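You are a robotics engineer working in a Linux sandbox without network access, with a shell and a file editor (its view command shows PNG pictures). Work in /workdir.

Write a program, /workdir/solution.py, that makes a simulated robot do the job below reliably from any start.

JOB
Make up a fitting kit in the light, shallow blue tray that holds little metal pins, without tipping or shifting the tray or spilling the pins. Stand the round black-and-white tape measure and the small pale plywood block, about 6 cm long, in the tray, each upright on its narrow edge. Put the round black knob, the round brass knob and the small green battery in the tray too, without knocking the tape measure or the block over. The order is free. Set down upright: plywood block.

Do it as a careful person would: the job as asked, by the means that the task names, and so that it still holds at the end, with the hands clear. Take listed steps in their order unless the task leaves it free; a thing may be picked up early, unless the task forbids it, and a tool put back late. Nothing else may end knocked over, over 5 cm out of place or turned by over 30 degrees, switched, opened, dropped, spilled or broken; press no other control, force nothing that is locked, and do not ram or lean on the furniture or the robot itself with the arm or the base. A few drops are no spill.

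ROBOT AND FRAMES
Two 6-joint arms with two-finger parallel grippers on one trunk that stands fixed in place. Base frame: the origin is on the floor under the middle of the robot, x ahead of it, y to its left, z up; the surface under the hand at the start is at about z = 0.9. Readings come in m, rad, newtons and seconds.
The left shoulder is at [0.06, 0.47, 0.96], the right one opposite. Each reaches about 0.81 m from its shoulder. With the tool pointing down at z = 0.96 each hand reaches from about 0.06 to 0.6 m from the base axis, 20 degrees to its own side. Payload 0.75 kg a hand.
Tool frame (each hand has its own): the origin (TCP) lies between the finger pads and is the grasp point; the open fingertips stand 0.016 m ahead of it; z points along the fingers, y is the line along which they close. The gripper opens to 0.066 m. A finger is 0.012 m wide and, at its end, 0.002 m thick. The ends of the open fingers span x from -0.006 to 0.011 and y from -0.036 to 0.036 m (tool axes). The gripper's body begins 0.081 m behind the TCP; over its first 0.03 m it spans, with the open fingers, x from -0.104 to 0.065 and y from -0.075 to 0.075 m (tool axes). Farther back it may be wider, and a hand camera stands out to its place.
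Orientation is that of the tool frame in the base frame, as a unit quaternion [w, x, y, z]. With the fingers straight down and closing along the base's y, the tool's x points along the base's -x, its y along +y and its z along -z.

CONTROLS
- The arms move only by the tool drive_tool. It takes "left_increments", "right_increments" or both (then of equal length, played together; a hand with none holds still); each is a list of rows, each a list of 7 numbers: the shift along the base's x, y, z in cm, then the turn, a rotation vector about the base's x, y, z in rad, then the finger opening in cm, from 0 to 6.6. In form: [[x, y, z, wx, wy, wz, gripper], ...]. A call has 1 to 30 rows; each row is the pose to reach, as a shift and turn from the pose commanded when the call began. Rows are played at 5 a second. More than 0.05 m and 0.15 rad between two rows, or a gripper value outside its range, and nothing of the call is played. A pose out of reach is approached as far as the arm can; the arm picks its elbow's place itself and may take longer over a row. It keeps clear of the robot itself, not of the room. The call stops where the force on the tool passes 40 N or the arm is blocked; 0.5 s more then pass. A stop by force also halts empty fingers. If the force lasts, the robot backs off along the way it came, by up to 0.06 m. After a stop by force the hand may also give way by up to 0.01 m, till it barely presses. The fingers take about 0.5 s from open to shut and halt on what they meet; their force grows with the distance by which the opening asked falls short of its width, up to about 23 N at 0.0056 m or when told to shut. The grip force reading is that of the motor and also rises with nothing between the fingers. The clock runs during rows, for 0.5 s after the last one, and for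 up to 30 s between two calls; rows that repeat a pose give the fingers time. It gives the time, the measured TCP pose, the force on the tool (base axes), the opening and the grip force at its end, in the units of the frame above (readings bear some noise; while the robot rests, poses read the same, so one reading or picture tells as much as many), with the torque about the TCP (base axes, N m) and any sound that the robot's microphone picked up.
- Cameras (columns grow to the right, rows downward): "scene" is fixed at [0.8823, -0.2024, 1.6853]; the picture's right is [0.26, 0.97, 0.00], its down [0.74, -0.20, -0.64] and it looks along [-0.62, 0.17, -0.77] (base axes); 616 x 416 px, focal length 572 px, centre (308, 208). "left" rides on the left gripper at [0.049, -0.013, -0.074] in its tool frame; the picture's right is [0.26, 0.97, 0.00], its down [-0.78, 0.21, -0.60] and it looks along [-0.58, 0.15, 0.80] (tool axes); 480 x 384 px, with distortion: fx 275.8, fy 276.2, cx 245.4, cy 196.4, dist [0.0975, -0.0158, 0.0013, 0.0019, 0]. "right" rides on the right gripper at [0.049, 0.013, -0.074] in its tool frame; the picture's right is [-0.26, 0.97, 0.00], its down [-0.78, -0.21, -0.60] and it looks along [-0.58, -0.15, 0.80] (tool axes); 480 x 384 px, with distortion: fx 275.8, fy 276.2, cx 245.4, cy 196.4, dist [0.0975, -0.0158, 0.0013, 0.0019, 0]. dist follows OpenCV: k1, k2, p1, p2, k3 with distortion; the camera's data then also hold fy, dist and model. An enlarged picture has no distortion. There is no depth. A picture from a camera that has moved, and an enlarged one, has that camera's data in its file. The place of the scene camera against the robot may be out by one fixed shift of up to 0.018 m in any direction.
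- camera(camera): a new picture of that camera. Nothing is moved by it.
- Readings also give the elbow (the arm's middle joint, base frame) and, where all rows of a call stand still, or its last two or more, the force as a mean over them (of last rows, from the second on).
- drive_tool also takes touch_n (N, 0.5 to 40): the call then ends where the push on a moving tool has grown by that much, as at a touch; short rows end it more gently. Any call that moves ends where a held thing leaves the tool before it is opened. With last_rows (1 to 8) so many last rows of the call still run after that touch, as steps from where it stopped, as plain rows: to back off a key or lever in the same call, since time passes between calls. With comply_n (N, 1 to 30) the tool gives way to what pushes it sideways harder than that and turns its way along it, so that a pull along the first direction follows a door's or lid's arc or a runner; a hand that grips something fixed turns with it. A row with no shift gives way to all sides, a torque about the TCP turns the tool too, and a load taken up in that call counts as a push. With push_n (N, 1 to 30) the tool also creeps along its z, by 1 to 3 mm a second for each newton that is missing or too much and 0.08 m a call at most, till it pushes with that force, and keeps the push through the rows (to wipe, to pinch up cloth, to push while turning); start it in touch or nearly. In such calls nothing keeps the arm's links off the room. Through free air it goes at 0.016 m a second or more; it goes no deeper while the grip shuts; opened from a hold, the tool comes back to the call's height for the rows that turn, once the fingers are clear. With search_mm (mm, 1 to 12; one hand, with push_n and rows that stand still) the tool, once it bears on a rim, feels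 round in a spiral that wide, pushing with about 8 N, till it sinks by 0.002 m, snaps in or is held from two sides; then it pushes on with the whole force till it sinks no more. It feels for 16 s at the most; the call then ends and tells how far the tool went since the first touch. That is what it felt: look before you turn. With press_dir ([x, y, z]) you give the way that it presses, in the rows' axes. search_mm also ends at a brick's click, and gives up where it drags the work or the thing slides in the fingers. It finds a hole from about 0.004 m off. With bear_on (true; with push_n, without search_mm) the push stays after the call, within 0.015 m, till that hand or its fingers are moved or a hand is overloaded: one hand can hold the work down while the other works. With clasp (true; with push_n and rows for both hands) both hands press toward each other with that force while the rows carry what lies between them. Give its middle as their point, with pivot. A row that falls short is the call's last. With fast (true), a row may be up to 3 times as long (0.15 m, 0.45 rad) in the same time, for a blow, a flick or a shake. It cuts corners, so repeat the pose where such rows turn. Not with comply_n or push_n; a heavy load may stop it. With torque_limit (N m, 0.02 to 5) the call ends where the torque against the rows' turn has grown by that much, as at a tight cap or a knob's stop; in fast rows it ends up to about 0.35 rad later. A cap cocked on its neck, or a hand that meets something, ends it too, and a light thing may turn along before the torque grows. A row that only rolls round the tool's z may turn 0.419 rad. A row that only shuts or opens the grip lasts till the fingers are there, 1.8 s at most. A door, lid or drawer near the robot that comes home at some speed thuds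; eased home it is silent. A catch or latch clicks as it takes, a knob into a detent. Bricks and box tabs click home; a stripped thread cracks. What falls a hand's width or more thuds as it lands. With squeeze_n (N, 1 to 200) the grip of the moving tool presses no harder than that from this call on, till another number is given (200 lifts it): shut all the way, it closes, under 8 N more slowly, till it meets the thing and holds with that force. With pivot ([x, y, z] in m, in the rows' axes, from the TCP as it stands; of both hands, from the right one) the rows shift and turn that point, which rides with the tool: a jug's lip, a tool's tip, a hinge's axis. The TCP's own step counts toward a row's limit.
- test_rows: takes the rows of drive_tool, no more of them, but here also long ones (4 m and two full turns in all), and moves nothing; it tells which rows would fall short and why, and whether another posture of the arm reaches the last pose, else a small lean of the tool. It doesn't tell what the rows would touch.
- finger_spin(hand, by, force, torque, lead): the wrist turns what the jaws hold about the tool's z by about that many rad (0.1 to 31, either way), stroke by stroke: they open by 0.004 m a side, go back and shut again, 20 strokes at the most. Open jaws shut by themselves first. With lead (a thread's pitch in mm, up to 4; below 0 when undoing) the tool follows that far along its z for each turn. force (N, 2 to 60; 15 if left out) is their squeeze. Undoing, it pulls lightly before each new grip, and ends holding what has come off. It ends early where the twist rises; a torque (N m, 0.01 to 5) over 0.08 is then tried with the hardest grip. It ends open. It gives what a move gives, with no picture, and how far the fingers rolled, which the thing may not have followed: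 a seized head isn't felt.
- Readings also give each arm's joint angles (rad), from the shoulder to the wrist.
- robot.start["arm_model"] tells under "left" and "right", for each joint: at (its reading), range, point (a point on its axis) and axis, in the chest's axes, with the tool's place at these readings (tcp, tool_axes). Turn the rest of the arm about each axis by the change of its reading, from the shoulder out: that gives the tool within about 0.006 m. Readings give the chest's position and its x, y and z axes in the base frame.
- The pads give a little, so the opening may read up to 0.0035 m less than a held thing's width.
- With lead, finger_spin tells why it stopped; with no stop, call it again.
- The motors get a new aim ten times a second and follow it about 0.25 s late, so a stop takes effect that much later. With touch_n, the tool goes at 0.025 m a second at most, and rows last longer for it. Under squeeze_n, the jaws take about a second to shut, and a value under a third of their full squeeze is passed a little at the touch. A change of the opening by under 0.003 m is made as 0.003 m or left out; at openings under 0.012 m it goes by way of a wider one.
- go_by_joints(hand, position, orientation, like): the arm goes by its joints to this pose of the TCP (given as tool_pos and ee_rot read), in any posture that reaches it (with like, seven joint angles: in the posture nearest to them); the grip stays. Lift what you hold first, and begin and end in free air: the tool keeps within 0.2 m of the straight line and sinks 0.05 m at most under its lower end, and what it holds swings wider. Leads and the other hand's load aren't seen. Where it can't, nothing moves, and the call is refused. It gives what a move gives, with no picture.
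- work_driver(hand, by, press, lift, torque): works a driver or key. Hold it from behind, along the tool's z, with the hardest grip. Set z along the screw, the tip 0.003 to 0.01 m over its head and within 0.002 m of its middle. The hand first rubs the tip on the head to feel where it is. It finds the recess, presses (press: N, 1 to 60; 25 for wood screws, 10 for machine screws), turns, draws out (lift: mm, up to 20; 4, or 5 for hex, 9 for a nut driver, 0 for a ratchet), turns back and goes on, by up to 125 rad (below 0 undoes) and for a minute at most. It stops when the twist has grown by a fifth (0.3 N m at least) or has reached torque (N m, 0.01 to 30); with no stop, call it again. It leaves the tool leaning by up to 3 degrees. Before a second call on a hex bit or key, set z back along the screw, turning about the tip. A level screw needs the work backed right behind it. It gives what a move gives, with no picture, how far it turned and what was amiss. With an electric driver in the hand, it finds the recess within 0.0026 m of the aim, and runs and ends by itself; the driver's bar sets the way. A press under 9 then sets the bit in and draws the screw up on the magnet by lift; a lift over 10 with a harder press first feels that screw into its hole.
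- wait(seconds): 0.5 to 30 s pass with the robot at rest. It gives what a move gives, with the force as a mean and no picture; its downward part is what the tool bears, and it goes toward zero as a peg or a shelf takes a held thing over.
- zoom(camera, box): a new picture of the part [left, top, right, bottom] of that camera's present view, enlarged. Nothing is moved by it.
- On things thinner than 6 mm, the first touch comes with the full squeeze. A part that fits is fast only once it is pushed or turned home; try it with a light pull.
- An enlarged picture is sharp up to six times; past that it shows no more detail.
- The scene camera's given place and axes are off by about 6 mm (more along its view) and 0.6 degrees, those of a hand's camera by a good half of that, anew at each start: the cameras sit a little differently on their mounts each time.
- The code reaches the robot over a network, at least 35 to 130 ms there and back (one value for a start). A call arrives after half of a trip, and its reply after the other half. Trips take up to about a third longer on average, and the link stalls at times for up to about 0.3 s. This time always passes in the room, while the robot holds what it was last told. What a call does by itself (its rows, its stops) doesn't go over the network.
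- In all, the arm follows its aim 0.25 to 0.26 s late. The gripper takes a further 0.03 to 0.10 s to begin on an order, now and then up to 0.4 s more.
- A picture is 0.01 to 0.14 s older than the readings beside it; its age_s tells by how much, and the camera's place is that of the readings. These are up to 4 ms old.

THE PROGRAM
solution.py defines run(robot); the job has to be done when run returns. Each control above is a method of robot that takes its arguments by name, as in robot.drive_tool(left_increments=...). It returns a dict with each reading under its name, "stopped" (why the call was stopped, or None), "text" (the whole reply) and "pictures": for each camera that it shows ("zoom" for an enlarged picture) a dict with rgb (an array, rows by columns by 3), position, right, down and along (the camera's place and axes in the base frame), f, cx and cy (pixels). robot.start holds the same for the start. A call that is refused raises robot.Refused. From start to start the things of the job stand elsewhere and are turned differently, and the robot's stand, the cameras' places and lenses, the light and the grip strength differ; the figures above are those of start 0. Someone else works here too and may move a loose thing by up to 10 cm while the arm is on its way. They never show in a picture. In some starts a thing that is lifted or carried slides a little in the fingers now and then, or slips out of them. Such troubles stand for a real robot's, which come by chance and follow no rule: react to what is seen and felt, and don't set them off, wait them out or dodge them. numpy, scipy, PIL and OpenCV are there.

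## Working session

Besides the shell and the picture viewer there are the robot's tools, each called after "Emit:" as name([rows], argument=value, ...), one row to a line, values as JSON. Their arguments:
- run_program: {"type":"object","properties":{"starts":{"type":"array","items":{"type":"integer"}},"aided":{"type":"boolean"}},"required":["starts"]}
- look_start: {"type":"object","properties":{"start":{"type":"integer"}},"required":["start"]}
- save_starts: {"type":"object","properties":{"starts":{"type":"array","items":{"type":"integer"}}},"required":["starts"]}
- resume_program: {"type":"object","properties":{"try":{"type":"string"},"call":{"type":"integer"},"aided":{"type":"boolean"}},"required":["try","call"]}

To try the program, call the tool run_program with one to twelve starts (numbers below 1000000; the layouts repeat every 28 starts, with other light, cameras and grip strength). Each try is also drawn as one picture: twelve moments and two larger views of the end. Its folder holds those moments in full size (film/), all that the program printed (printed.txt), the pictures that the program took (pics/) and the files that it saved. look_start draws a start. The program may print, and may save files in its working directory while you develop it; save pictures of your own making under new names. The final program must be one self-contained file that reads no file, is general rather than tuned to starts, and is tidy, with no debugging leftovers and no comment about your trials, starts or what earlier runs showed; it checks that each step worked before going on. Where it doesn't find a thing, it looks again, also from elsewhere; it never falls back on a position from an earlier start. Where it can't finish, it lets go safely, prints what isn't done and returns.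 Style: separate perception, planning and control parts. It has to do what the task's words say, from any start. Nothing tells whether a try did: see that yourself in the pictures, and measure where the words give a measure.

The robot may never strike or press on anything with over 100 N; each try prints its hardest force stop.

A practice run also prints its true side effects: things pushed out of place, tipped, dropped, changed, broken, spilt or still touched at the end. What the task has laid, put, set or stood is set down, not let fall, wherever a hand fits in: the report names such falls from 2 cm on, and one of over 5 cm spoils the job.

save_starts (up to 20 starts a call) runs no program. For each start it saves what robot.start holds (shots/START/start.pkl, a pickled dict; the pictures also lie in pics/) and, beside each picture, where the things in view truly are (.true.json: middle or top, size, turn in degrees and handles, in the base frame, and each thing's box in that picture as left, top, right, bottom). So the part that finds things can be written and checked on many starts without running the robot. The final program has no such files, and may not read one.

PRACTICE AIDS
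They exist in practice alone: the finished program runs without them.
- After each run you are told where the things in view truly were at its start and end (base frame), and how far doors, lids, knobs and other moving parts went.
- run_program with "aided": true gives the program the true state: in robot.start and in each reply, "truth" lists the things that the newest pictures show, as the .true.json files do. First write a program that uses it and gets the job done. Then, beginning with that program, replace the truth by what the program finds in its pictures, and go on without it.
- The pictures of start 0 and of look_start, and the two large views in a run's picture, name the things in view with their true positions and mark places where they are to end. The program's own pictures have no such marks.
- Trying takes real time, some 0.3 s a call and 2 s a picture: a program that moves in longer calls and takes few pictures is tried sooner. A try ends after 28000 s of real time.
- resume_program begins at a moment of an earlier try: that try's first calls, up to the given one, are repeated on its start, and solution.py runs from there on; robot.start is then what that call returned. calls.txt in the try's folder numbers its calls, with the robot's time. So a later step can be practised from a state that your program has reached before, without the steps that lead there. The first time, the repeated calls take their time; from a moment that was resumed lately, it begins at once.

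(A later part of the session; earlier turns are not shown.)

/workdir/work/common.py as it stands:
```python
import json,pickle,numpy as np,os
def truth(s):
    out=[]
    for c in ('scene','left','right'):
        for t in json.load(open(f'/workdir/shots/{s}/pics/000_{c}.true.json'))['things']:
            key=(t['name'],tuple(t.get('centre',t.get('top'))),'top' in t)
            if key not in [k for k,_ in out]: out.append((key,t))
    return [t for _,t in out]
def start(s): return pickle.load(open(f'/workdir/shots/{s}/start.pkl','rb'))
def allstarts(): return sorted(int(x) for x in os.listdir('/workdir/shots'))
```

```bash
cd /workdir/work; python3 -c "
from common import *
names=['hardware tray','tape measure','black knob','cabinet knob','plywood sample','fresh battery']
other={}
for s in allstarts():
    T=truth(s); d=start(s)
    line=f'{s:2d} '
    for n in names:
        tt=[t for t in T if t['name']==n and 'centre' in t]
        if tt: t=tt[0]; line+=f\"{n[:4]} {t['centre'][0]:.3f} {t['centre'][1]:6.3f} {t['foot_top_z'][0]:.3f} {t['yaw']:4.0f}| \"
        else: line+=n[:4]+' none | '
    line+=str(sum(t['name']=='shelf pin' for t in T))
    print(line)
    for t in T:
        other.setdefault(t['name'],set()).add(str(t.get('size')))
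print(other)
for s in allstarts():
    d=start(s); p=d['pictures']
    print(s,d['left_tool_pos'],d['right_tool_pos'],p['scene']['position'],p['scene']['f'],p['scene']['rgb'].shape,p['left']['f'],p['left']['cx'],p['left'].get('dist'),p['left']['rgb'].shape)
"
```

```text
 0 hard 0.456  0.005 0.900 -151| tape 0.443 -0.253 0.900  163| blac 0.317 -0.150 0.900  166| cabi 0.464 -0.326 0.900   20| plyw 0.384  0.183 0.900 -168| fres 0.423  0.283 0.900 -116| 9
 1 hard 0.435  0.091 0.900   39| tape 0.456 -0.129 0.900  137| blac 0.433 -0.227 0.900   36| cabi 0.540 -0.331 0.900  120| plyw 0.479  0.250 0.900   94| fres 0.408  0.314 0.900   81| 9
 2 hard 0.524  0.054 0.900  120| tape 0.563 -0.113 0.900 -180| blac 0.370 -0.113 0.900  -25| cabi 0.320 -0.218 0.900 -106| plyw 0.395  0.236 0.900  -46| fres 0.501  0.417 0.900 -124| 7
 3 hard 0.534  0.054 0.900  101| tape 0.393 -0.128 0.900 -155| blac 0.386 -0.194 0.900   94| cabi 0.436 -0.332 0.900  139| plyw 0.383  0.337 0.900  -38| fres 0.456  0.263 0.900  -16| 9
 4 hard 0.562  0.093 0.900  100| tape 0.405 -0.233 0.900  134| blac 0.402 -0.158 0.900  179| cabi 0.525 -0.084 0.900   56| plyw 0.436  0.289 0.900   18| fres 0.383  0.422 0.900  154| 8
 5 hard 0.390  0.019 0.900   58| tape 0.514 -0.190 0.900 -125| blac 0.442 -0.207 0.900  -17| cabi 0.466 -0.275 0.900  -72| plyw 0.526  0.169 0.900  -84| fres 0.523  0.281 0.900 -142| 9
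 6 hard 0.449  0.001 0.900   -3| tape 0.390 -0.229 0.900 -106| blac 0.331 -0.129 0.900    2| cabi 0.301 -0.317 0.900   73| plyw 0.409  0.195 0.900   42| fres 0.495  0.344 0.900  174| 9
 7 hard 0.529 -0.073 0.900 -164| tape 0.361 -0.232 0.900  -26| blac 0.362 -0.420 0.900   70| cabi 0.400 -0.493 0.900  161| plyw 0.368  0.006 0.900    8| fres 0.466  0.278 0.900   11| 9
 8 hard 0.495  0.028 0.900    7| tape 0.374 -0.231 0.900 -165| blac 0.334  0.046 0.900  161| cabi 0.495 -0.259 0.900  -50| plyw 0.432  0.355 0.900  103| fres 0.409  0.290 0.900  168| 9
 9 hard 0.509  0.053 0.900  -95| tape 0.391 -0.246 0.900  101| blac 0.332 -0.159 0.900  -42| cabi 0.477 -0.330 0.900 -177| plyw 0.393  0.180 0.900  -17| fres 0.418  0.311 0.900   75| 9
10 hard 0.429  0.011 0.900  169| tape 0.443 -0.215 0.900   37| blac 0.325 -0.239 0.900  125| cabi 0.445 -0.431 0.900 -169| plyw 0.442  0.174 0.900  118| fres 0.327  0.282 0.900 -117| 9
11 hard 0.390  0.010 0.900  -89| tape 0.517 -0.113 0.900   91| blac 0.277 -0.115 0.900  -32| cabi 0.403 -0.372 0.900 -153| plyw 0.397  0.204 0.900   98| fres 0.498  0.366 0.900 -123| 9
12 hard 0.365  0.028 0.900 -169| tape 0.480 -0.188 0.900 -100| blac 0.502 -0.092 0.900  -46| cabi 0.454 -0.283 0.900   50| plyw 0.472  0.208 0.900   15| fres 0.381  0.369 0.900  180| 9
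13 hard 0.515 -0.002 0.900 -158| tape 0.524 -0.152 0.900   20| blac 0.307 -0.059 0.900   86| cabi 0.406 -0.327 0.900 -112| plyw 0.392  0.221 0.900  -76| fres 0.326  0.335 0.900  -88| 7
14 hard 0.393 -0.119 0.900  170| tape 0.331 -0.272 0.900   39| blac 0.406 -0.328 0.900  158| cabi 0.445 -0.407 0.900 -149| plyw 0.478  0.187 0.900 -151| fres 0.347  0.194 0.900  -59| 7
15 hard 0.476 -0.084 0.900 -171| tape 0.454 -0.268 0.900  -20| blac 0.452 -0.336 0.900  -84| cabi 0.582 -0.364 0.900 -162| plyw 0.590  0.172 0.900  112| fres 0.567  0.371 0.900  -91| 9
16 hard 0.520  0.048 0.900 -106| tape 0.583 -0.267 0.900   91| blac 0.519 -0.232 0.900   89| cabi 0.416 -0.237 0.900 -113| plyw 0.544  0.238 0.900  -27| fres 0.567  0.355 0.900 -125| 7
17 hard 0.407  0.104 0.900  175| tape 0.367 -0.152 0.900  -82| blac 0.364 -0.232 0.900   33| cabi 0.524 -0.338 0.900 -141| plyw 0.457  0.233 0.900 -107| fres 0.497  0.424 0.900 -162| 9
18 hard 0.466  0.000 0.900   11| tape 0.436 -0.166 0.900 -118| blac 0.311 -0.228 0.900  -74| cabi 0.371 -0.336 0.900  143| plyw 0.516  0.144 0.900   28| fres 0.405  0.259 0.900   -7| 9
19 hard 0.541 -0.034 0.900  -18| tape 0.468 -0.356 0.900  100| blac 0.412 -0.271 0.900  158| cabi 0.447 -0.188 0.900  -56| plyw 0.531  0.121 0.900 -168| fres 0.519  0.357 0.900   19| 9
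20 hard 0.411  0.109 0.900   17| tape 0.515 -0.068 0.900 -166| blac 0.338 -0.106 0.900  164| cabi 0.499 -0.279 0.900   76| plyw 0.413  0.288 0.900 -118| fres 0.517  0.404 0.900 -128| 9
21 hard 0.520  0.059 0.900  180| tape 0.362 -0.095 0.900 -134| blac 0.289 -0.105 0.900  -81| cabi 0.311 -0.182 0.900   30| plyw 0.470  0.313 0.900   56| fres 0.328  0.293 0.900  -70| 9
22 hard 0.544 -0.032 0.900  172| tape 0.482 -0.316 0.900  -54| blac 0.461 -0.196 0.900 -166| cabi 0.365 -0.355 0.900   42| plyw 0.497  0.112 0.900  124| fres 0.402  0.271 0.900  124| 7
23 hard 0.520  0.084 0.900  168| tape 0.401 -0.150 0.900   98| blac 0.377 -0.042 0.900 -151| cabi 0.536 -0.115 0.900   64| plyw 0.500  0.230 0.900  -64| fres 0.384  0.258 0.900  -10| 9
24 hard 0.355  0.050 0.900 -151| tape 0.471 -0.199 0.900   20| blac 0.483 -0.122 0.900  -49| cabi 0.476 -0.331 0.900  126| plyw 0.401  0.212 0.900  -31| fres 0.482  0.383 0.900   26| 9
25 hard 0.497  0.052 0.900    8| tape 0.468 -0.077 0.900   83| blac 0.313 -0.057 0.900  106| cabi 0.350 -0.190 0.900   53| plyw 0.390  0.189 0.900  132| fres 0.328  0.344 0.900 -144| 9
26 hard 0.467 -0.016 0.900 -145| tape 0.391 -0.219 0.900   49| blac 0.344 -0.313 0.900 -126| cabi 0.488 -0.371 0.900  -12| plyw 0.482  0.282 0.900  179| fres 0.381  0.152 0.900  152| 9
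27 hard 0.460  0.028 0.900  173| tape 0.523 -0.284 0.900 -141| blac 0.370 -0.121 0.900 -129| cabi 0.386 -0.404 0.900   50| plyw 0.660  0.117 0.900   90| fres 0.358  0.262 0.900 -104| 9
28 hard 0.456  0.005 0.900 -151| tape 0.443 -0.252 0.900  163| blac 0.317 -0.150 0.900  166| cabi 0.464 -0.326 0.900   20| plyw 0.384  0.183 0.900 -168| fres 0.423  0.283 0.900 -116| 9
29 hard 0.435  0.091 0.900   39| tape 0.456 -0.129 0.900  137| blac 0.433 -0.227 0.900   36| cabi 0.540 -0.331 0.900  120| plyw 0.479  0.250 0.900   94| fres 0.408  0.314 0.900   81| 9
30 hard 0.524  0.054 0.900  120| tape 0.563 -0.113 0.900 -180| blac 0.370 -0.113 0.900  -25| cabi 0.320 -0.218 0.900 -106| plyw 0.395  0.236 0.900  -46| fres 0.501  0.417 0.900 -124| 7
31 hard 0.534  0.054 0.900  101| tape 0.393 -0.128 0.900 -155| blac 0.386 -0.194 0.900   94| cabi 0.436 -0.332 0.900  139| plyw 0.383  0.337 0.900  -38| fres 0.456  0.263 0.900  -16| 9
32 hard 0.562  0.093 0.900  100| tape 0.405 -0.233 0.900  134| blac 0.402 -0.158 0.900  179| cabi 0.525 -0.084 0.900   56| plyw 0.436  0.289 0.900   18| fres 0.383  0.422 0.900  154| 8
33 hard 0.390  0.019 0.900   58| tape 0.514 -0.190 0.900 -125| blac 0.442 -0.207 0.900  -17| cabi 0.466 -0.275 0.900  -72| plyw 0.526  0.169 0.900  -84| fres 0.523  0.281 0.900 -142| 9
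34 hard 0.449  0.001 0.900   -3| tape 0.390 -0.229 0.900 -106| blac 0.331 -0.129 0.900    2| cabi 0.301 -0.317 0.900   73| plyw 0.409  0.195 0.900   42| fres 0.495  0.344 0.900  174| 9
35 hard 0.529 -0.073 0.900 -164| tape 0.361 -0.232 0.900  -26| blac 0.362 -0.420 0.900   70| cabi 0.400 -0.493 0.900  161| plyw 0.368  0.006 0.900    8| fres 0.466  0.278 0.900   11| 0
36 hard 0.495  0.028 0.900    7| tape 0.374 -0.231 0.900 -165| blac 0.334  0.046 0.900  161| cabi 0.495 -0.259 0.900  -50| plyw 0.432  0.355 0.900  103| fres 0.409  0.290 0.900  168| 9
37 hard 0.509  0.053 0.900  -95| tape 0.391 -0.246 0.900  101| blac 0.332 -0.159 0.900  -42| cabi 0.477 -0.330 0.900 -177| plyw 0.393  0.180 0.900  -17| fres 0.418  0.311 0.900   75| 9
38 hard 0.429  0.011 0.900  169| tape 0.443 -0.215 0.900   37| blac 0.325 -0.239 0.900  125| cabi 0.445 -0.431 0.900 -169| plyw 0.442  0.174 0.900  118| fres 0.327  0.282 0.900 -117| 9
39 hard 0.390  0.010 0.900  -89| tape 0.517 -0.113 0.900   91| blac 0.277 -0.115 0.900  -32| cabi 0.403 -0.372 0.900 -153| plyw 0.397  0.204 0.900   98| fres 0.498  0.366 0.900 -123| 7
{'tape measure': {'[0.072, 0.032, 0.067]'}, 'hardware tray': {'[0.176, 0.106]', '[0.2, 0.13, 0.035]'}, 'plywood sample': {'[0.018, 0.06, 0.05]'}, 'fresh battery': {'[0.048, 0.026, 0.017]'}, 'black knob': {'[0.032, 0.032, 0.032]'}, 'cabinet knob': {'[0.032, 0.032, 0.032]'}, 'shelf pin': {'[0.022, 0.009, 0.005]'}, 'face frame rail': {'[0.05, 0.2, 0.019]'}, 'wood screw': {'None'}, 'small drawer front': {'[0.24, 0.13, 0.019]'}, 'oak block': {'[0.16, 0.038, 0.064]'}, 'drawer side': {'[0.34, 0.12, 0.026]'}, 'bored cabinet door': {'[0.3, 0.2, 0.019]'}}
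0 [0.2749, 0.094, 1.1212] [0.306, -0.1783, 1.1554] [ 0.8823 -0.2024  1.6853] 571.5 (416, 616, 3) 275.8 245.4 [ 0.0975 -0.0158  0.0013  0.0019  0.    ] (384, 480, 3)
1 [0.3062, 0.1777, 1.1216] [0.2641, -0.6452, 1.1146] [ 1.0101 -0.5437  1.668 ] 526.8 (416, 616, 3) 275.8 245.4 [ 0.0975 -0.0158  0.0013  0.0019  0.    ] (384, 480, 3)
2 [0.3157, 0.162, 1.1211] [0.2739, -0.6319, 1.1131] [ 0.4615 -0.7799  1.8096] 571.5 (416, 616, 3) 275.8 245.4 [ 0.0975 -0.0158  0.0013  0.0019  0.    ] (384, 480, 3)
3 [0.2705, 0.1062, 1.1213] [0.2774, -0.0866, 1.1213] [0.7026 0.386  1.7498] 464.8 (416, 616, 3) 275.8 245.4 [ 0.0975 -0.0158  0.0013  0.0019  0.    ] (384, 480, 3)
4 [0.3039, 0.1832, 1.122] [0.2827, -0.0652, 1.1205] [ 1.026  -0.1256  1.634 ] 571.5 (416, 616, 3) 275.8 245.4 [ 0.0975 -0.0158  0.0013  0.0019  0.    ] (384, 480, 3)
5 [0.2696, 0.1075, 1.1214] [0.2728, -0.1009, 1.1459] [ 0.4861 -0.6701  1.4918] 488.0 (416, 616, 3) 275.8 245.4 [ 0.0975 -0.0158  0.0013  0.0019  0.    ] (384, 480, 3)
6 [0.2655, 0.1178, 1.1212] [0.311, -0.1694, 1.122] [0.9032 0.3976 1.5399] 446.3 (416, 616, 3) 275.8 245.4 [ 0.0975 -0.0158  0.0013  0.0019  0.    ] (384, 480, 3)
7 [0.2872, 0.0442, 1.1202] [0.2914, -0.2017, 1.1219] [ 0.8367 -0.4598  1.7354] 571.5 (416, 616, 3) 275.8 245.4 [ 0.0975 -0.0158  0.0013  0.0019  0.    ] (384, 480, 3)
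8 [0.2595, 0.1311, 1.122] [0.2722, -0.1013, 1.1214] [1.0175 0.1385 1.566 ] 571.5 (416, 616, 3) 275.8 245.4 [ 0.0975 -0.0158  0.0013  0.0019  0.    ] (384, 480, 3)
9 [0.2752, 0.0927, 1.1207] [0.3074, -0.1762, 1.1218] [0.9756 0.1462 1.6124] 571.5 (416, 616, 3) 275.8 245.4 [ 0.0975 -0.0158  0.0013  0.0019  0.    ] (384, 480, 3)
10 [0.2738, 0.096, 1.1209] [0.2632, -0.1206, 1.1208] [ 1.0688 -0.5201  1.9397] 571.5 (416, 616, 3) 275.8 245.4 [ 0.0975 -0.0158  0.0013  0.0019  0.    ] (384, 480, 3)
11 [0.2624, 0.1245, 1.1215] [0.2571, -0.6526, 1.1136] [ 0.6243 -0.9505  1.569 ] 571.5 (416, 616, 3) 275.8 245.4 [ 0.0975 -0.0158  0.0013  0.0019  0.    ] (384, 480, 3)
12 [0.2719, 0.1026, 1.121] [0.2663, -0.1151, 1.145] [1.2942 0.0564 1.7563] 571.5 (416, 616, 3) 275.8 245.4 [ 0.0975 -0.0158  0.0013  0.0019  0.    ] (384, 480, 3)
13 [0.2662, 0.116, 1.1209] [0.2576, -0.6522, 1.1127] [ 1.0196 -0.2609  1.8135] 536.2 (416, 616, 3) 275.8 245.4 [ 0.0975 -0.0158  0.0013  0.0019  0.    ] (384, 480, 3)
14 [0.397, 0.4706, 1.1179] [0.3245, -0.331, 1.1225] [0.4345 0.6062 1.7936] 520.7 (416, 616, 3) 275.8 245.4 [ 0.0975 -0.0158  0.0013  0.0019  0.    ] (384, 480, 3)
15 [0.2784, 0.0826, 1.1418] [0.295, -0.1966, 1.1438] [ 0.9661 -0.3242  1.6928] 498.3 (416, 616, 3) 275.8 245.4 [ 0.0975 -0.0158  0.0013  0.0019  0.    ] (384, 480, 3)
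16 [0.2643, 0.119, 1.1216] [0.2567, -0.6529, 1.1145] [-0.0295 -0.64    1.8333] 442.4 (416, 616, 3) 275.8 245.4 [ 0.0975 -0.0158  0.0013  0.0019  0.    ] (384, 480, 3)
17 [0.2622, 0.1248, 1.1212] [0.2646, -0.12, 1.1211] [ 0.8785 -0.346   1.6958] 461.2 (416, 616, 3) 275.8 245.4 [ 0.0975 -0.0158  0.0013  0.0019  0.    ] (384, 480, 3)
18 [0.2809, 0.074, 1.1203] [0.3015, -0.1857, 1.1214] [0.936  0.0103 1.6114] 549.4 (416, 616, 3) 275.8 245.4 [ 0.0975 -0.0158  0.0013  0.0019  0.    ] (384, 480, 3)
19 [0.2771, 0.0864, 1.1206] [0.3053, -0.1803, 1.1221] [0.9969 0.0857 1.7105] 571.5 (416, 616, 3) 275.8 245.4 [ 0.0975 -0.0158  0.0013  0.0019  0.    ] (384, 480, 3)
20 [0.3094, 0.1724, 1.122] [0.2835, -0.6191, 1.114] [ 0.2377 -0.8418  1.7327] 571.5 (416, 616, 3) 275.8 245.4 [ 0.0975 -0.0158  0.0013  0.0019  0.    ] (384, 480, 3)
21 [0.2601, 0.1287, 1.121] [0.2744, -0.0944, 1.1205] [ 0.9239 -0.1524  1.6336] 571.5 (416, 616, 3) 275.8 245.4 [ 0.0975 -0.0158  0.0013  0.0019  0.    ] (384, 480, 3)
22 [0.2847, 0.057, 1.1202] [0.2268, -0.6801, 1.1144] [ 1.0311 -0.4417  1.7199] 530.2 (416, 616, 3) 275.8 245.4 [ 0.0975 -0.0158  0.0013  0.0019  0.    ] (384, 480, 3)
23 [0.3073, 0.1767, 1.1525] [0.2854, -0.0561, 1.1202] [ 0.9546 -0.1372  1.5604] 542.0 (416, 616, 3) 275.8 245.4 [ 0.0975 -0.0158  0.0013  0.0019  0.    ] (384, 480, 3)
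24 [0.2595, 0.1307, 1.1213] [0.2633, -0.1215, 1.1434] [ 0.6643 -0.3678  1.7829] 444.3 (416, 616, 3) 275.8 245.4 [ 0.0975 -0.0158  0.0013  0.0019  0.    ] (384, 480, 3)
25 [0.2988, 0.1903, 1.1218] [0.2709, -0.1049, 1.1209] [0.9841 0.0343 1.6123] 547.9 (416, 616, 3) 275.8 245.4 [ 0.0975 -0.0158  0.0013  0.0019  0.    ] (384, 480, 3)
26 [0.2841, 0.0614, 1.1203] [0.3076, -0.1757, 1.1215] [0.667  0.4946 1.6508] 419.0 (416, 616, 3) 275.8 245.4 [ 0.0975 -0.0158  0.0013  0.0019  0.    ] (384, 480, 3)
27 [0.2843, 0.0614, 1.1205] [0.3043, -0.1809, 1.1221] [1.0691 0.0348 1.6176] 502.0 (416, 616, 3) 275.8 245.4 [ 0.0975 -0.0158  0.0013  0.0019  0.    ] (384, 480, 3)
28 [0.2814, 0.072, 1.1207] [0.2987, -0.1901, 1.1608] [ 0.7203 -0.4185  1.6927] 491.5 (416, 616, 3) 275.8 245.4 [ 0.0975 -0.0158  0.0013  0.0019  0.    ] (384, 480, 3)
29 [0.2719, 0.1003, 1.1206] [0.2775, -0.0843, 1.1207] [ 0.8353 -0.3632  1.7012] 456.1 (416, 616, 3) 275.8 245.4 [ 0.0975 -0.0158  0.0013  0.0019  0.    ] (384, 480, 3)
30 [0.3102, 0.1719, 1.1437] [0.2738, -0.6321, 1.1128] [ 0.8615 -0.7101  1.6911] 571.5 (416, 616, 3) 275.8 245.4 [ 0.0975 -0.0158  0.0013  0.0019  0.    ] (384, 480, 3)
31 [0.3113, 0.1706, 1.1217] [0.2793, -0.079, 1.1209] [1.0195 0.1911 1.5822] 571.5 (416, 616, 3) 275.8 245.4 [ 0.0975 -0.0158  0.0013  0.0019  0.    ] (384, 480, 3)
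32 [0.2975, 0.1936, 1.1222] [0.2832, -0.0633, 1.1207] [0.8528 0.4827 1.6988] 552.1 (416, 616, 3) 275.8 245.4 [ 0.0975 -0.0158  0.0013  0.0019  0.    ] (384, 480, 3)
33 [0.273, 0.0987, 1.1212] [0.3054, -0.181, 1.1549] [ 0.9574 -0.3184  2.0054] 571.5 (416, 616, 3) 275.8 245.4 [ 0.0975 -0.0158  0.0013  0.0019  0.    ] (384, 480, 3)
34 [0.2604, 0.1289, 1.1213] [0.2692, -0.108, 1.1214] [ 1.2978 -0.3107  1.666 ] 571.5 (416, 616, 3) 275.8 245.4 [ 0.0975 -0.0158  0.0013  0.0019  0.    ] (384, 480, 3)
35 [0.3968, 0.4703, 1.1172] [0.3304, -0.2568, 1.1221] [0.4127 0.5238 1.8503] 412.6 (416, 616, 3) 275.8 245.4 [ 0.0975 -0.0158  0.0013  0.0019  0.    ] (384, 480, 3)
36 [0.309, 0.1748, 1.1512] [0.2681, -0.1103, 1.1212] [ 1.0742 -0.0124  1.4847] 571.5 (416, 616, 3) 275.8 245.4 [ 0.0975 -0.0158  0.0013  0.0019  0.    ] (384, 480, 3)
37 [0.2594, 0.131, 1.1212] [0.2626, -0.1239, 1.1218] [ 0.9989 -0.5784  1.8856] 571.5 (416, 616, 3) 275.8 245.4 [ 0.0975 -0.0158  0.0013  0.0019  0.    ] (384, 480, 3)
38 [0.2728, 0.1003, 1.1216] [0.305, -0.1804, 1.1212] [0.5609 0.6505 1.4842] 458.3 (416, 616, 3) 275.8 245.4 [ 0.0975 -0.0158  0.0013  0.0019  0.    ] (384, 480, 3)
39 [0.2638, 0.1213, 1.1212] [0.2568, -0.6523, 1.1134] [ 0.9499 -0.741   1.5755] 517.6 (416, 616, 3) 275.8 245.4 [ 0.0975 -0.0158  0.0013  0.0019  0.    ] (384, 480, 3)
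```

```bash
cd /workdir/work; python3 -c "
from common import *
import cv2
W=np.full((7*230,4*340,3),255,np.uint8)
for s in range(28):
    T=truth(s)
    if s+28 in allstarts():
        T2=truth(s+28)
        if sum(t['name']=='shelf pin' for t in T2)>sum(t['name']=='shelf pin' for t in T): T=T2
    tr=[t for t in T if t['name']=='hardware tray' and 'centre' in t][0]
    tp=[t for t in T if t['name']=='hardware tray' and 'top' in t][0]
    a=np.radians(tr['yaw']); R=np.array([[np.cos(a),np.sin(a)],[-np.sin(a),np.cos(a)]])
    o=np.array([(s%4)*340+170,(s//4)*230+115]); k=1600
    cv2.rectangle(W,tuple((o-[.1*k,.065*k]).astype(int)),tuple((o+[.1*k,.065*k]).astype(int)),(200,0,0))
    cv2.rectangle(W,tuple((o-[.088*k,.053*k]).astype(int)),tuple((o+[.088*k,.053*k]).astype(int)),(200,200,200))
    cv2.putText(W,f'{s} {tr[\"yaw\"]} {tp[\"yaw\"]}',tuple((o-[150,90]).astype(int)),0,.4,(0,0,0))
    L=[]
    for t in T:
        if t['name']=='shelf pin':
            p=R@(np.array(t['centre'][:2])-tr['centre'][:2])
            L.append((round(p[0]*1000),round(p[1]*1000),round((t['yaw']-tr['yaw']+180)%360-180)))
            b=cv2.boxPoints((tuple(o+p*k),(.022*k,.009*k),t['yaw']-tr['yaw']))
            cv2.polylines(W,[b.astype(np.int32)],True,(0,0,0))
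    if s<6: print(s,L)
cv2.imwrite('pins.png',W)
"
```

```text
0 [(62, -45, 26), (27, -44, 16), (62, -17, 0), (-8, -43, 14), (28, -16, 24), (-6, -15, 24), (-42, -42, -6), (-41, -14, -28), (-76, -40, -24)]
1 [(-74, 16, -4), (-40, 14, -5), (-76, -12, -3), (-41, -14, -28), (-6, -14, 24), (28, -16, 24), (-8, -43, 14), (63, -18, 0), (27, -44, 16)]
2 [(63, -17, 0), (62, -45, 26), (28, -16, 24), (28, -44, 17), (-6, -15, 24), (-40, 14, -5), (-8, -43, 14)]
3 [(-74, 16, -4), (63, -17, -1), (-40, 15, -5), (28, -17, 23), (-6, -15, 23), (-76, -12, -3), (61, -46, 26), (-41, -13, -28), (27, -44, 16)]
4 [(63, -17, 0), (29, -16, 24), (-40, 14, -5), (-74, 16, -4), (-7, -15, 24), (62, -45, 26), (27, -44, 16), (-41, -13, -28)]
5 [(-40, 14, -5), (-75, 16, -4), (-75, -12, -3), (-6, -15, 24), (28, -17, 23), (-76, -40, -25), (63, -17, -1), (-41, -14, -28), (-41, -41, -7)]
```

View /workdir/work/pins.png

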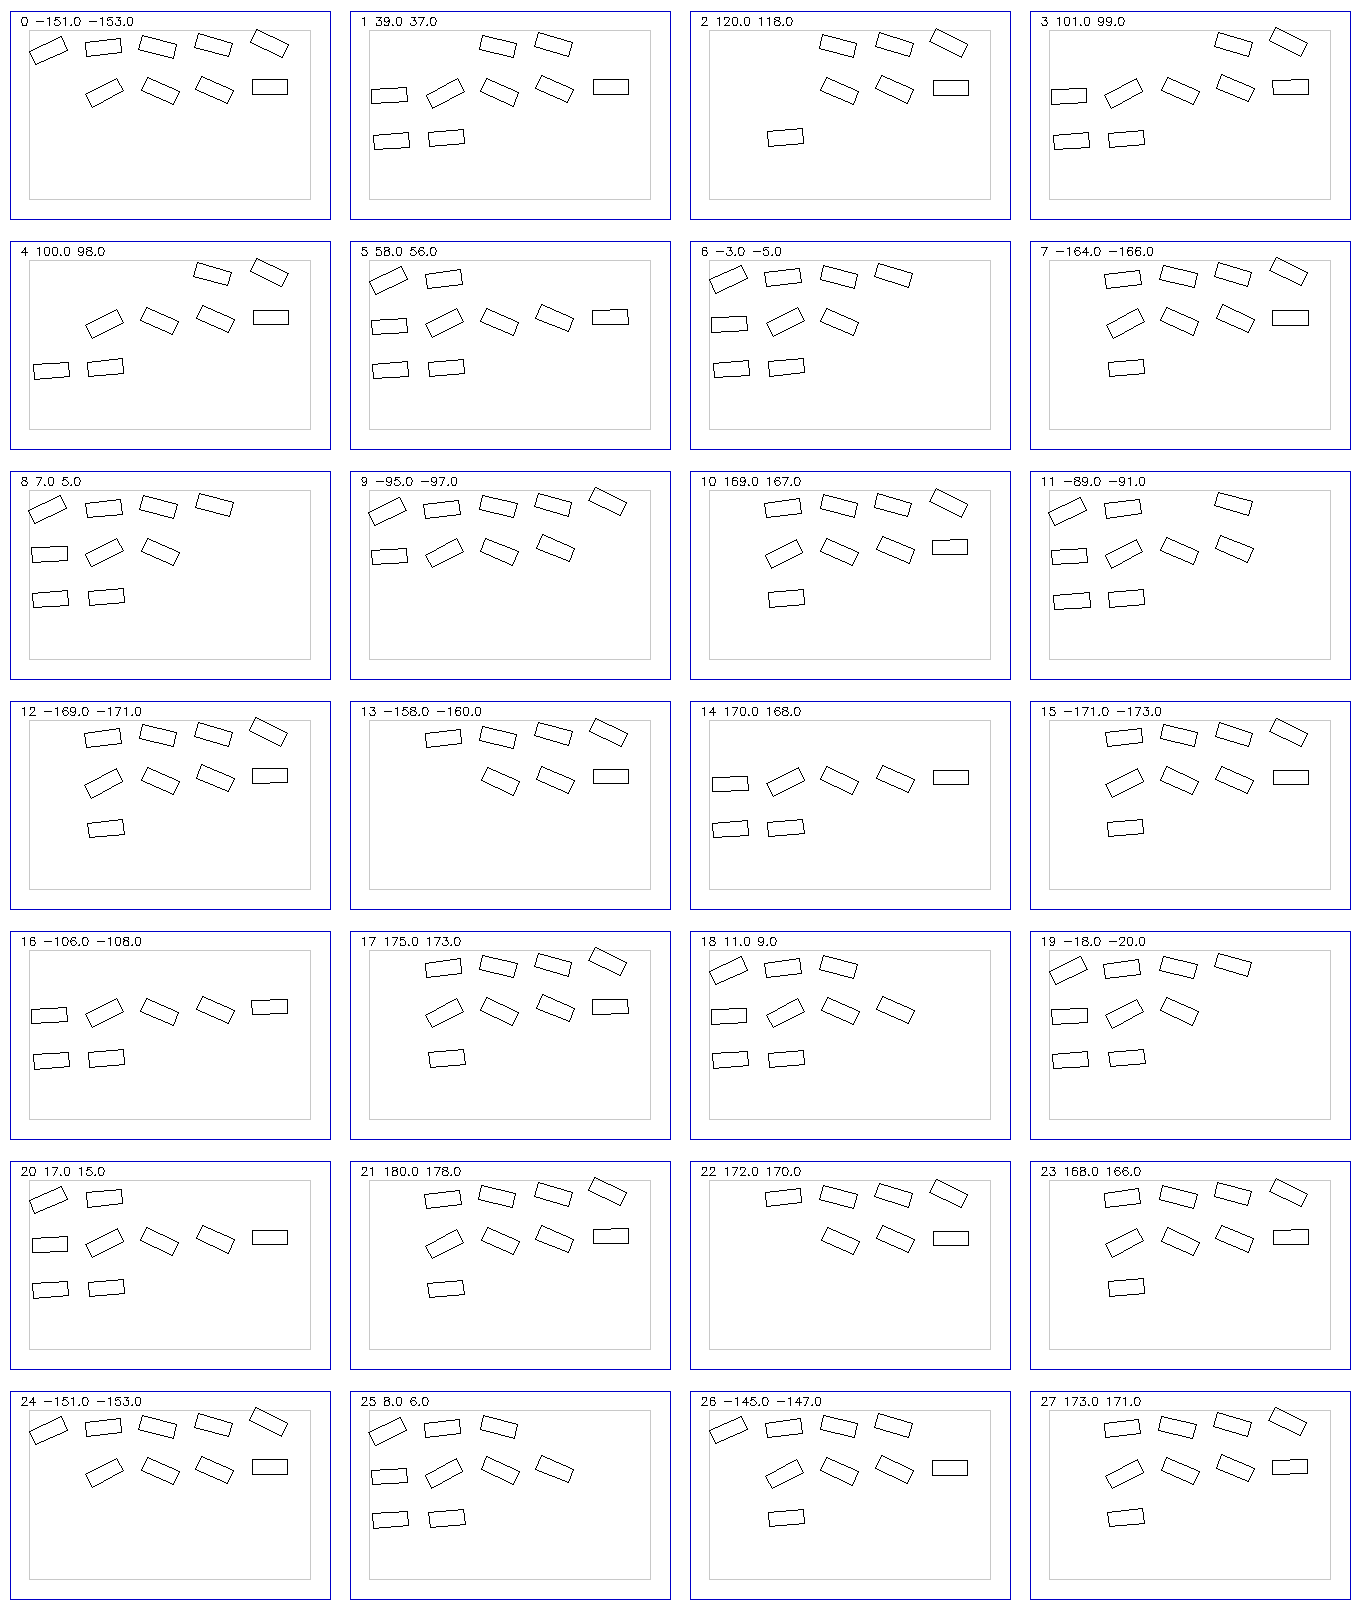

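```bash
cd /workdir; python3 -c "
from PIL import Image
W=Image.new('RGB',(480*4,384*3))
for i,s in enumerate(range(0,6)):
    W.paste(Image.open(f'shots/{s}/pics/000_left.png'),((i%2)*960+480,(i//2)*384))
    W.paste(Image.open(f'shots/{s}/pics/000_right.png'),((i%2)*960,(i//2)*384))
W.save(f'work/m2.png')
"; cat shots/0/pics/000_left.true.json
```

```text
{"time_s": 0.0, "things": [{"name": "tape measure", "centre": [0.443, -0.253, 0.933], "size": [0.072, 0.032, 0.067], "yaw": 163.0, "tilt": 1, "foot_top_z": [0.9, 0.967]}, {"name": "hardware tray", "top": [0.456, 0.005, 0.903], "size": [0.176, 0.106], "yaw": -153.0}, {"name": "plywood sample", "centre": [0.384, 0.183, 0.925], "size": [0.018, 0.06, 0.05], "yaw": -168.0, "tilt": 0, "foot_top_z": [0.9, 0.95], "box": [254, 158, 312, 197]}, {"name": "fresh battery", "centre": [0.423, 0.283, 0.908], "size": [0.048, 0.026, 0.017], "yaw": -116.0, "tilt": 0, "foot_top_z": [0.9, 0.917], "box": [317, 200, 325, 215]}, {"name": "hardware tray", "centre": [0.456, 0.005, 0.917], "size": [0.2, 0.13, 0.035], "yaw": -151.0, "tilt": 0, "foot_top_z": [0.9, 0.935], "box": [-2, 82, 196, 258]}, {"name": "black knob", "centre": [0.317, -0.15, 0.916], "size": [0.032, 0.032, 0.032], "yaw": 166.0, "tilt": 0, "foot_top_z": [0.9, 0.932]}, {"name": "cabinet knob", "centre": [0.464, -0.326, 0.916], "size": [0.032, 0.032, 0.032], "yaw": 20.0, "tilt": 0, "foot_top_z": [0.9, 0.932]}, {"name": "shelf pin", "centre": [0.38, 0.014, 0.906], "size": [0.022, 0.009, 0.005], "yaw": -125.0, "tilt": 0, "foot_top_z": [0.904, 0.909], "box": [126, 114, 138, 121]}, {"name": "shelf pin", "centre": [0.411, 0.03, 0.906], "size": [0.022, 0.009, 0.005], "yaw": -135.0, "tilt": 0, "foot_top_z": [0.904, 0.909], "box": [148, 149, 157, 161]}, {"name": "shelf pin", "centre":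 [0.393, -0.01, 0.906], "size": [0.022, 0.009, 0.005], "yaw": -151.0, "tilt": 0, "foot_top_z": [0.904, 0.909], "box": [102, 118, 114, 123]}, {"name": "shelf pin", "centre": [0.442, 0.046, 0.906], "size": [0.022, 0.009, 0.005], "yaw": -137.0, "tilt": 0, "foot_top_z": [0.904, 0.909], "box": [151, 169, 166, 185]}, {"name": "shelf pin", "centre": [0.424, 0.005, 0.906], "size": [0.022, 0.009, 0.005], "yaw": -127.0, "tilt": 0, "foot_top_z": [0.904, 0.909]}, {"name": "shelf pin", "centre": [0.454, 0.021, 0.906], "size": [0.022, 0.009, 0.005], "yaw": -127.0, "tilt": 0, "foot_top_z": [0.904, 0.909], "box": [134, 176, 145, 188]}, {"name": "shelf pin", "centre": [0.472, 0.062, 0.906], "size": [0.022, 0.009, 0.005], "yaw": -157.0, "tilt": 0, "foot_top_z": [0.904, 0.909], "box": [163, 191, 173, 206]}, {"name": "shelf pin", "centre": [0.485, 0.037, 0.906], "size": [0.022, 0.009, 0.005], "yaw": -179.0, "tilt": 0, "foot_top_z": [0.904, 0.909], "box": [144, 194, 153, 208]}, {"name": "shelf pin", "centre": [0.503, 0.077, 0.906], "size": [0.022, 0.009, 0.005], "yaw": -175.0, "tilt": 0, "foot_top_z": [0.904, 0.909], "box": [173, 211, 181, 224]}]}
```

View /workdir/work/m2.png

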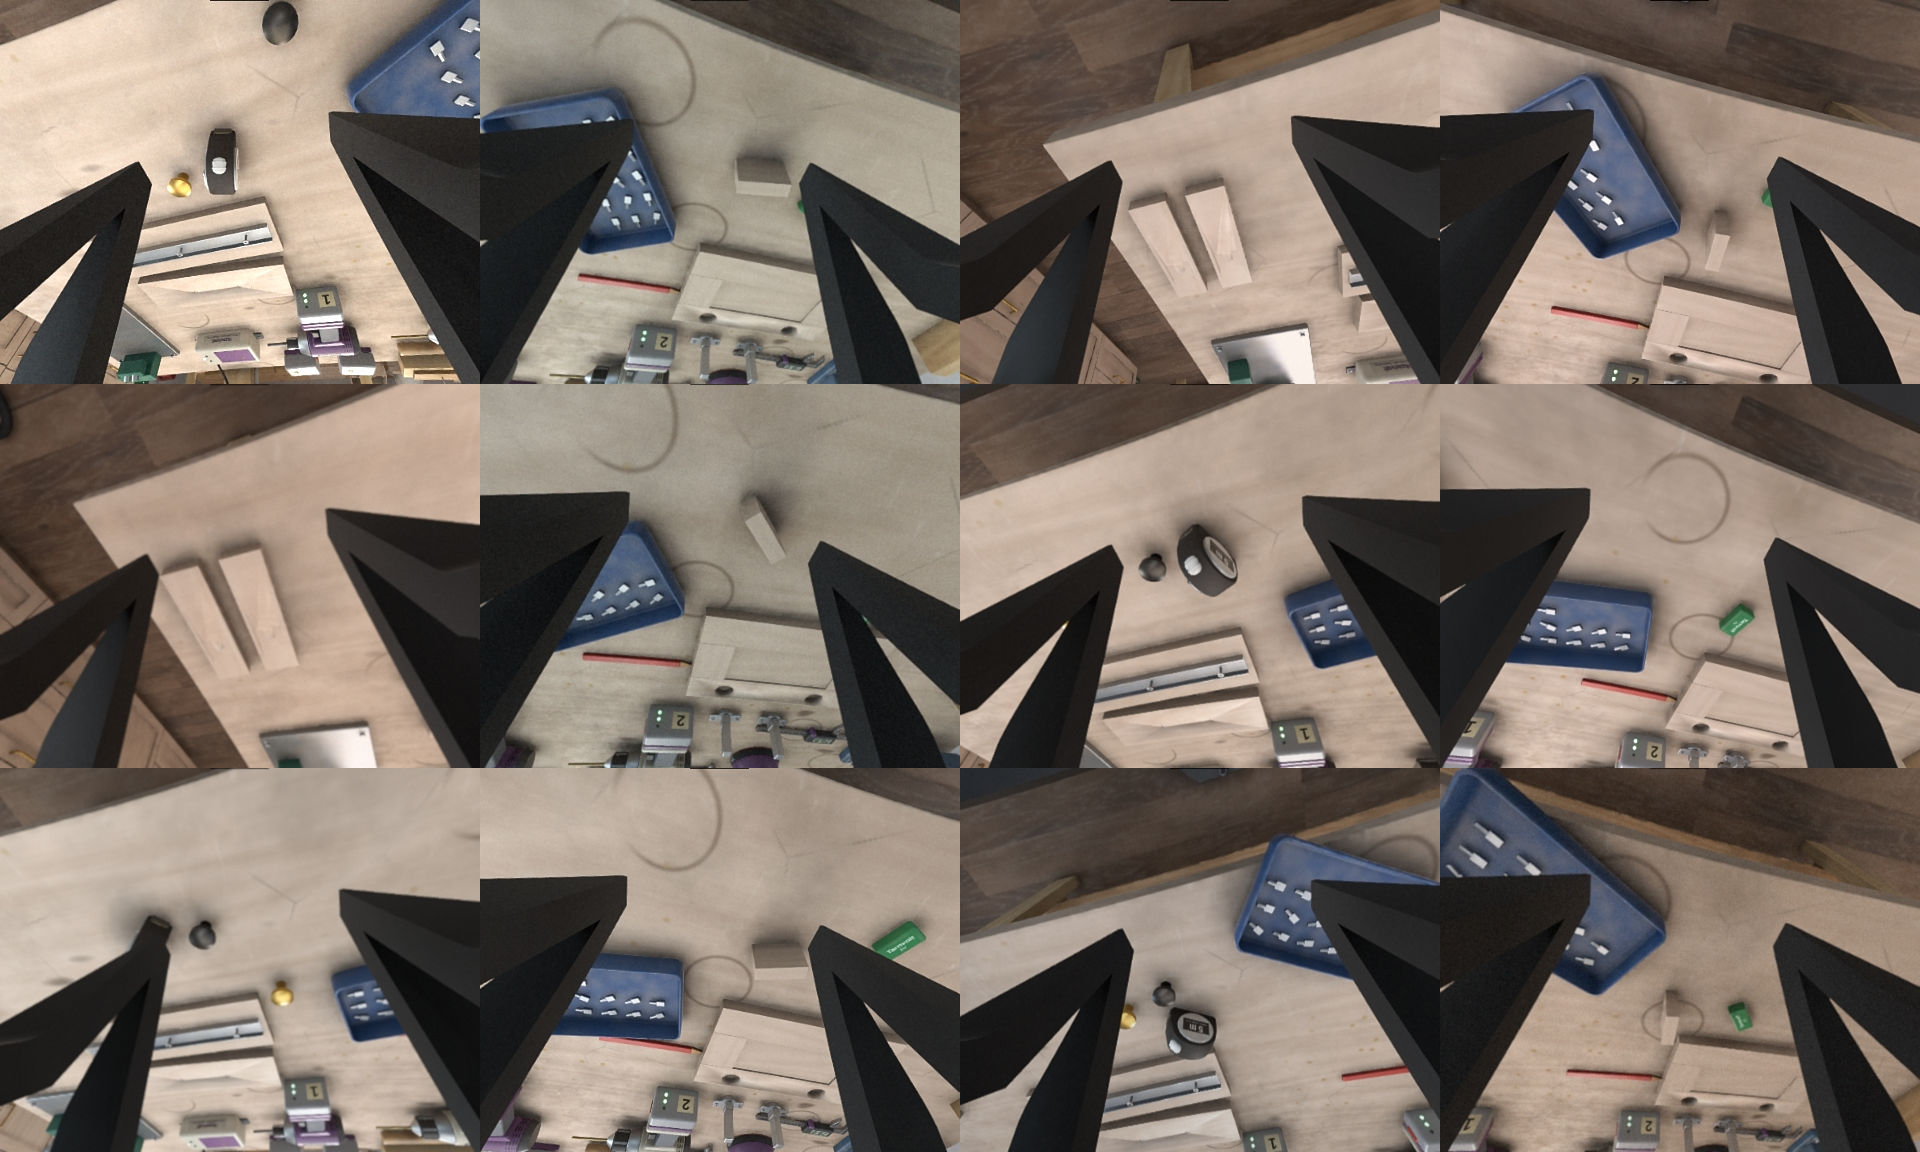

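```bash
cd /workdir; cat > work/rec.py <<'E'

# ---- dev recorder ----
import pickle as _pk, time as _tm
class _Rec:
    def __init__(s, r):
        s._r=r; s.start=r.start; s.Refused=r.Refused; s._f=open('log.pkl','wb'); s._n=0
        s._put('start',{},r.start)
    def _put(s,n,k,o):
        o=dict(o)
        if 'pictures' in o:
            import cv2
            P={}
            for c,p in dict(o['pictures']).items():
                p=dict(p); p['png']=cv2.imencode('.png',p.pop('rgb'))[1]; P[c]=p
            o['pictures']=P
        _pk.dump((n,k,o),s._f); s._f.flush(); s._n+=1
    def note(s,tag,**k): s._put('note',dict(tag=tag,**k),{})
    def __getattr__(s,n):
        f=getattr(s._r,n)
        def g(**k):
            t=_tm.time(); o=f(**k); s._put(n,dict(k,_real=_tm.time()-t),o); return o
        return g
E
cat > work/ex1.py <<'E'
import numpy as np
from scipy.spatial.transform import Rotation as Rot
DOWN=np.diag([-1.,1,-1])
def Rq(q): return Rot.from_quat([q[1],q[2],q[3],q[0]]).as_matrix()
def ori(yaw,tilt): return Rot.from_euler('z',yaw,degrees=True).as_matrix()@Rot.from_euler('y',-tilt,degrees=True).as_matrix()@DOWN
class Arm:
    def __init__(s,r,h):
        s.r=r;s.h=h;s.p=np.array(r.start[h+'_tool_pos']);s.R=Rq(r.start[h+'_ee_rot']);s.g=6.6
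    def go(s,p,R=None,g=None,step=.03,**kw):
        p=np.array(p,float);R=s.R if R is None else R
        if g is not None: s.g=g
        d=p-s.p;w=Rot.from_matrix(R@s.R.T).as_rotvec()
        n=int(max(1,np.ceil(np.linalg.norm(d)/step),np.ceil(np.linalg.norm(w)/.12)))
        rows=[[*(d*100*i/n),*(w*i/n),s.g] for i in range(1,n+1)]
        o=s.r.drive_tool(**{s.h+'_increments':rows},**kw)
        s.p=p;s.R=R
        print(s.h,np.round(p,3),'err mm',np.round((np.array(o[s.h+'_tool_pos'])-p)*1000,1),'deg',np.round(np.degrees(Rot.from_matrix(Rq(o[s.h+'_ee_rot'])@R.T).as_rotvec()),1),o['stopped'],o[s.h+'_wrist_force'],o['time_s'],list(o['pictures']))
        return o
def run(robot):
    r=_Rec(robot)
    T={t['name']:t for t in robot.start['truth'] if 'centre' in t} if isinstance(robot.start['truth'],list) else None
    print(type(robot.start['truth']), str(robot.start['truth'])[:600])
    L=Arm(r,'left');Rr=Arm(r,'right')
    for box in ([150,285,253,355],[200,210,303,280],[420,200,540,281],[270,225,480,367],[140,40,320,162],[330,20,490,128]):
        o=r.zoom(camera='scene',box=box)
    print(o['text']); print({k:(v if k!='rgb' else v.shape) for k,v in o['pictures']['zoom'].items()})
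    o=L.go([.30,.35,1.12]); print(o['text']); print(o.keys())
    for g in (0,2,4,6.6):
        L.go(L.p,g=g); L.go(L.p); r.camera(camera='left')
    print(r.test_rows(right_increments=[[20,20,-20,0,0,0,6.6]])['text'])
    for p,yaw,tilt in [([.33,-.08,1.08],45,0),([.36,-.07,1.02],45,0),([.40,-.04,1.0],45,15),([.42,-.02,.98],45,30),([.36,0,1.04],0,15),([.44,-.08,1.04],90,15),([.40,-.2,1.06],0,0),([.42,-.25,1.02],-17,0),([.44,-.33,1.0],0,0),([.44,-.36,1.0],73,0),([.43,-.36,.98],73,30),([.43,-.36,1.05],0,0),([.3,-.15,1.03],0,0),([.31,-.15,.97],0,0),([.29,-.15,.96],0,30)]:
        Rr.go(p,ori(yaw,tilt)); o=r.camera(camera='right')
    print(o['text'])
    o=r.zoom(camera='right',box=[0,0,480,384]); print({k:(v if k!='rgb' else v.shape) for k,v in o['pictures']['zoom'].items()})
    o=r.zoom(camera='right',box=[120,0,360,192]); print({k:(v if k!='rgb' else v.shape) for k,v in o['pictures']['zoom'].items()})
    Rr.go([.33,-.2,1.1],ori(75,0)); r.camera(camera='scene'); r.zoom(camera='scene',box=[100,30,340,192])
    Rr.go([.30,-.35,1.12],ori(0,0))
    for p,yaw,tilt in [([.36,.2,1.08],0,0),([.37,.183,1.01],12,0),([.38,.2,1.0],-78,0),([.38,.21,.99],-78,30),([.42,.3,1.02],-78,0),([.425,.29,.96],-116,0),([.33,.08,1.08],-45,0),([.36,.07,1.02],-45,0),([.40,.04,1.0],-45,15),([.42,.02,.98],-45,30),([.36,0,1.04],0,15),([.44,.08,1.04],-90,15)]:
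        L.go(p,ori(yaw,tilt)); o=r.camera(camera='left')
E
cat work/ex1.py work/rec.py > solution.py
```

```text
(no output)
```

Emit:
run_program(starts=[0], aided=true)

```text
start 0: the program ran to its end; ended at 76 s after 80 calls; force stops 0; side effects: none; picture: runs/003_start0/film.png
truly, at the start (base frame, m): tape measure middle [0.443, -0.253, 0.933], turned 163.0 degrees; hardware tray top [0.456, 0.005, 0.903], turned -153.0 degrees; plywood sample middle [0.384, 0.183, 0.925], turned -168.0 degrees; fresh battery middle [0.423, 0.283, 0.908], turned -116.0 degrees; hardware tray middle [0.456, 0.005, 0.917], turned -151.0 degrees; black knob middle [0.317, -0.15, 0.916], turned 166.0 degrees; cabinet knob middle [0.464, -0.326, 0.916], turned 20.0 degrees; shelf pin middle [0.38, 0.014, 0.906], turned -125.0 degrees; shelf pin middle [0.411, 0.03, 0.906], turned -135.0 degrees; shelf pin middle [0.393, -0.01, 0.906], turned -151.0 degrees; shelf pin middle [0.442, 0.046, 0.906], turned -137.0 degrees; shelf pin middle [0.424, 0.005, 0.906], turned -127.0 degrees; shelf pin middle [0.454, 0.021, 0.906], turned -127.0 degrees; shelf pin middle [0.472, 0.062, 0.906], turned -157.0 degrees; shelf pin middle [0.485, 0.037, 0.906], turned -179.0 degrees; shelf pin middle [0.503, 0.077, 0.906], turned -175.0 degrees
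truly, at the end (base frame, m): tape measure middle [0.443, -0.253, 0.933], turned 163.0 degrees; hardware tray top [0.456, 0.005, 0.903], turned -153.0 degrees; plywood sample middle [0.384, 0.183, 0.925], turned -168.0 degrees; fresh battery middle [0.423, 0.283, 0.908], turned -116.0 degrees; hardware tray middle [0.456, 0.005, 0.917], turned -151.0 degrees; black knob middle [0.317, -0.15, 0.916], turned 166.0 degrees; cabinet knob middle [0.464, -0.326, 0.916], turned 20.0 degrees; shelf pin middle [0.442, 0.046, 0.906], turned -137.0 degrees; shelf pin middle [0.472, 0.062, 0.906], turned -157.0 degrees; shelf pin middle [0.411, 0.03, 0.906], turned -135.0 degrees; shelf pin middle [0.503, 0.077, 0.906], turned -175.0 degrees; shelf pin middle [0.485, 0.037, 0.906], turned -179.0 degrees; shelf pin middle [0.454, 0.021, 0.906], turned -127.0 degrees; shelf pin middle [0.424, 0.005, 0.906], turned -127.0 degrees; shelf pin middle [0.516, 0.052, 0.906], turned -154.0 degrees; shelf pin middle [0.38, 0.014, 0.906], turned -125.0 degrees
truly, parts that move: wood screw slides from 0 (shut) to 14 (open) mm: 0 at the start, 0 to 0 on the way, 0 at the end
36  1.  ] err mm [-0.2 -0.3 -7.4] deg [ 0.4  2.4 -0.3] None [18.4, 6.4, 3.5] 32.7 []
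right [ 0.43 -0.36  0.98] err mm [-1.5 -1.3 -5.3] deg [0.2 2.3 0.5] None [17.1, 0.9, 0.7] 34.5 []
right [ 0.43 -0.36  1.05] err mm [-4.  -3.2  1.7] deg [0.6 0.1 0.2] None [-15.6, -5.1, -8.8] 37.7 []
right [ 0.3  -0.15  1.03] err mm [-3.  -6.3  0. ] deg [-0.2  0.3  0. ] None [-8.9, -14.5, -6.2] 40.3 []
right [ 0.31 -0.15  0.97] err mm [-3.2 -0.2  6.3] deg [ 0.5 -0.3  0. ] None [1.5, 3.2, 6.9] 41.6 []
right [ 0.29 -0.15  0.96] err mm [-1.9 -2.  -6.3] deg [-1.3  0.7  0. ] None [6.9, 15.9, 0.6] 43.4 []
taken
{'position': array([ 0.2101, -0.1384,  0.993 ]), 'right': array([0.2202, 0.97  , 0.1029]), 'down': array([ 0.381 , -0.1826,  0.9064]), 'along': array([ 0.898 , -0.1603, -0.4097]), 'f': 287.4, 'cx': 245.5, 'cy': 196.4, 'age_s': 0.034, 'rgb': (384, 480, 3)}
{'position': array([ 0.2101, -0.1384,  0.993 ]), 'right': array([0.22  , 0.97  , 0.1029]), 'down': array([ 0.3808, -0.1825,  0.9065]), 'along': array([ 0.8981, -0.1602, -0.4095]), 'f': 561.0, 'cx': 250.9, 'cy': 383.4, 'age_s': 0.053, 'rgb': (384, 480, 3)}
right [ 0.33 -0.2   1.1 ] err mm [-2.2 -2.7  2. ] deg [ 0.5  0.7 -0.2] None [-12.8, -12.3, -12.8] 46.8 []
right [ 0.3  -0.35  1.12] err mm [4.1 3.1 0.1] deg [0.1 0.5 0.6] None [11.7, 7.1, 8.0] 49.9 []
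left [0.36 0.2  1.08] err mm [-3.1  5.6  4.1] deg [-0.2  0.2  0. ] None [-13.3, 12.6, -8.4] 51.7 []
left [0.37  0.183 1.01 ] err mm [-0.5  2.5  8.7] deg [-0.7 -0.7 -0.2] None [2.1, -0.9, 7.5] 53.1 []
left [0.38 0.2  1.  ] err mm [-1.4  1.3  6.6] deg [-0.8  1.1  0.2] None [2.9, -2.4, 7.0] 56.7 []
left [0.38 0.21 0.99] err mm [ 0.2  1.4 -5.7] deg [ 0.7  2.5 -0.8] None [15.8, -8.2, 0.4] 58.5 []
left [0.42 0.3  1.02] err mm [-4.   0.4  3.7] deg [-1.   1.4 -0.1] None [-16.4, 7.2, -6.8] 60.4 []
left [0.425 0.29  0.96 ] err mm [-1.5  3.1  9.4] deg [-0.4  1.5  0.4] None [2.7, -0.8, 7.2] 62.4 []
left [0.33 0.08 1.08] err mm [-0.1  3.   3.9] deg [-0.4  0.9 -0.3] None [-15.2, 20.9, -14.4] 65.4 []
left [0.36 0.07 1.02] err mm [-1.5  0.9  8.1] deg [-0.9  0.6 -0.2] None [2.4, -4.9, 7.1] 66.7 []
left [0.4  0.04 1.  ] err mm [-3.1  0.  -8.4] deg [ 0.5  2.  -0.5] None [11.9, -16.2, 5.2] 68.0 []
left [0.42 0.02 0.98] err mm [ -0.2   1.  -19.1] deg [ 1.4  2.2 -0.2] None [16.3, -20.3, 1.1] 69.7 []
left [0.36 0.   1.04] err mm [-1.2  3.3 -0.6] deg [-0.2 -0.2 -0.6] None [-14.8, 28.6, -12.9] 71.8 []
left [0.44 0.08 1.04] err mm [-2.7  2.3  0.2] deg [0.  1.8 0.1] None [-23.5, 19.3, -12.1] 75.4 []
```

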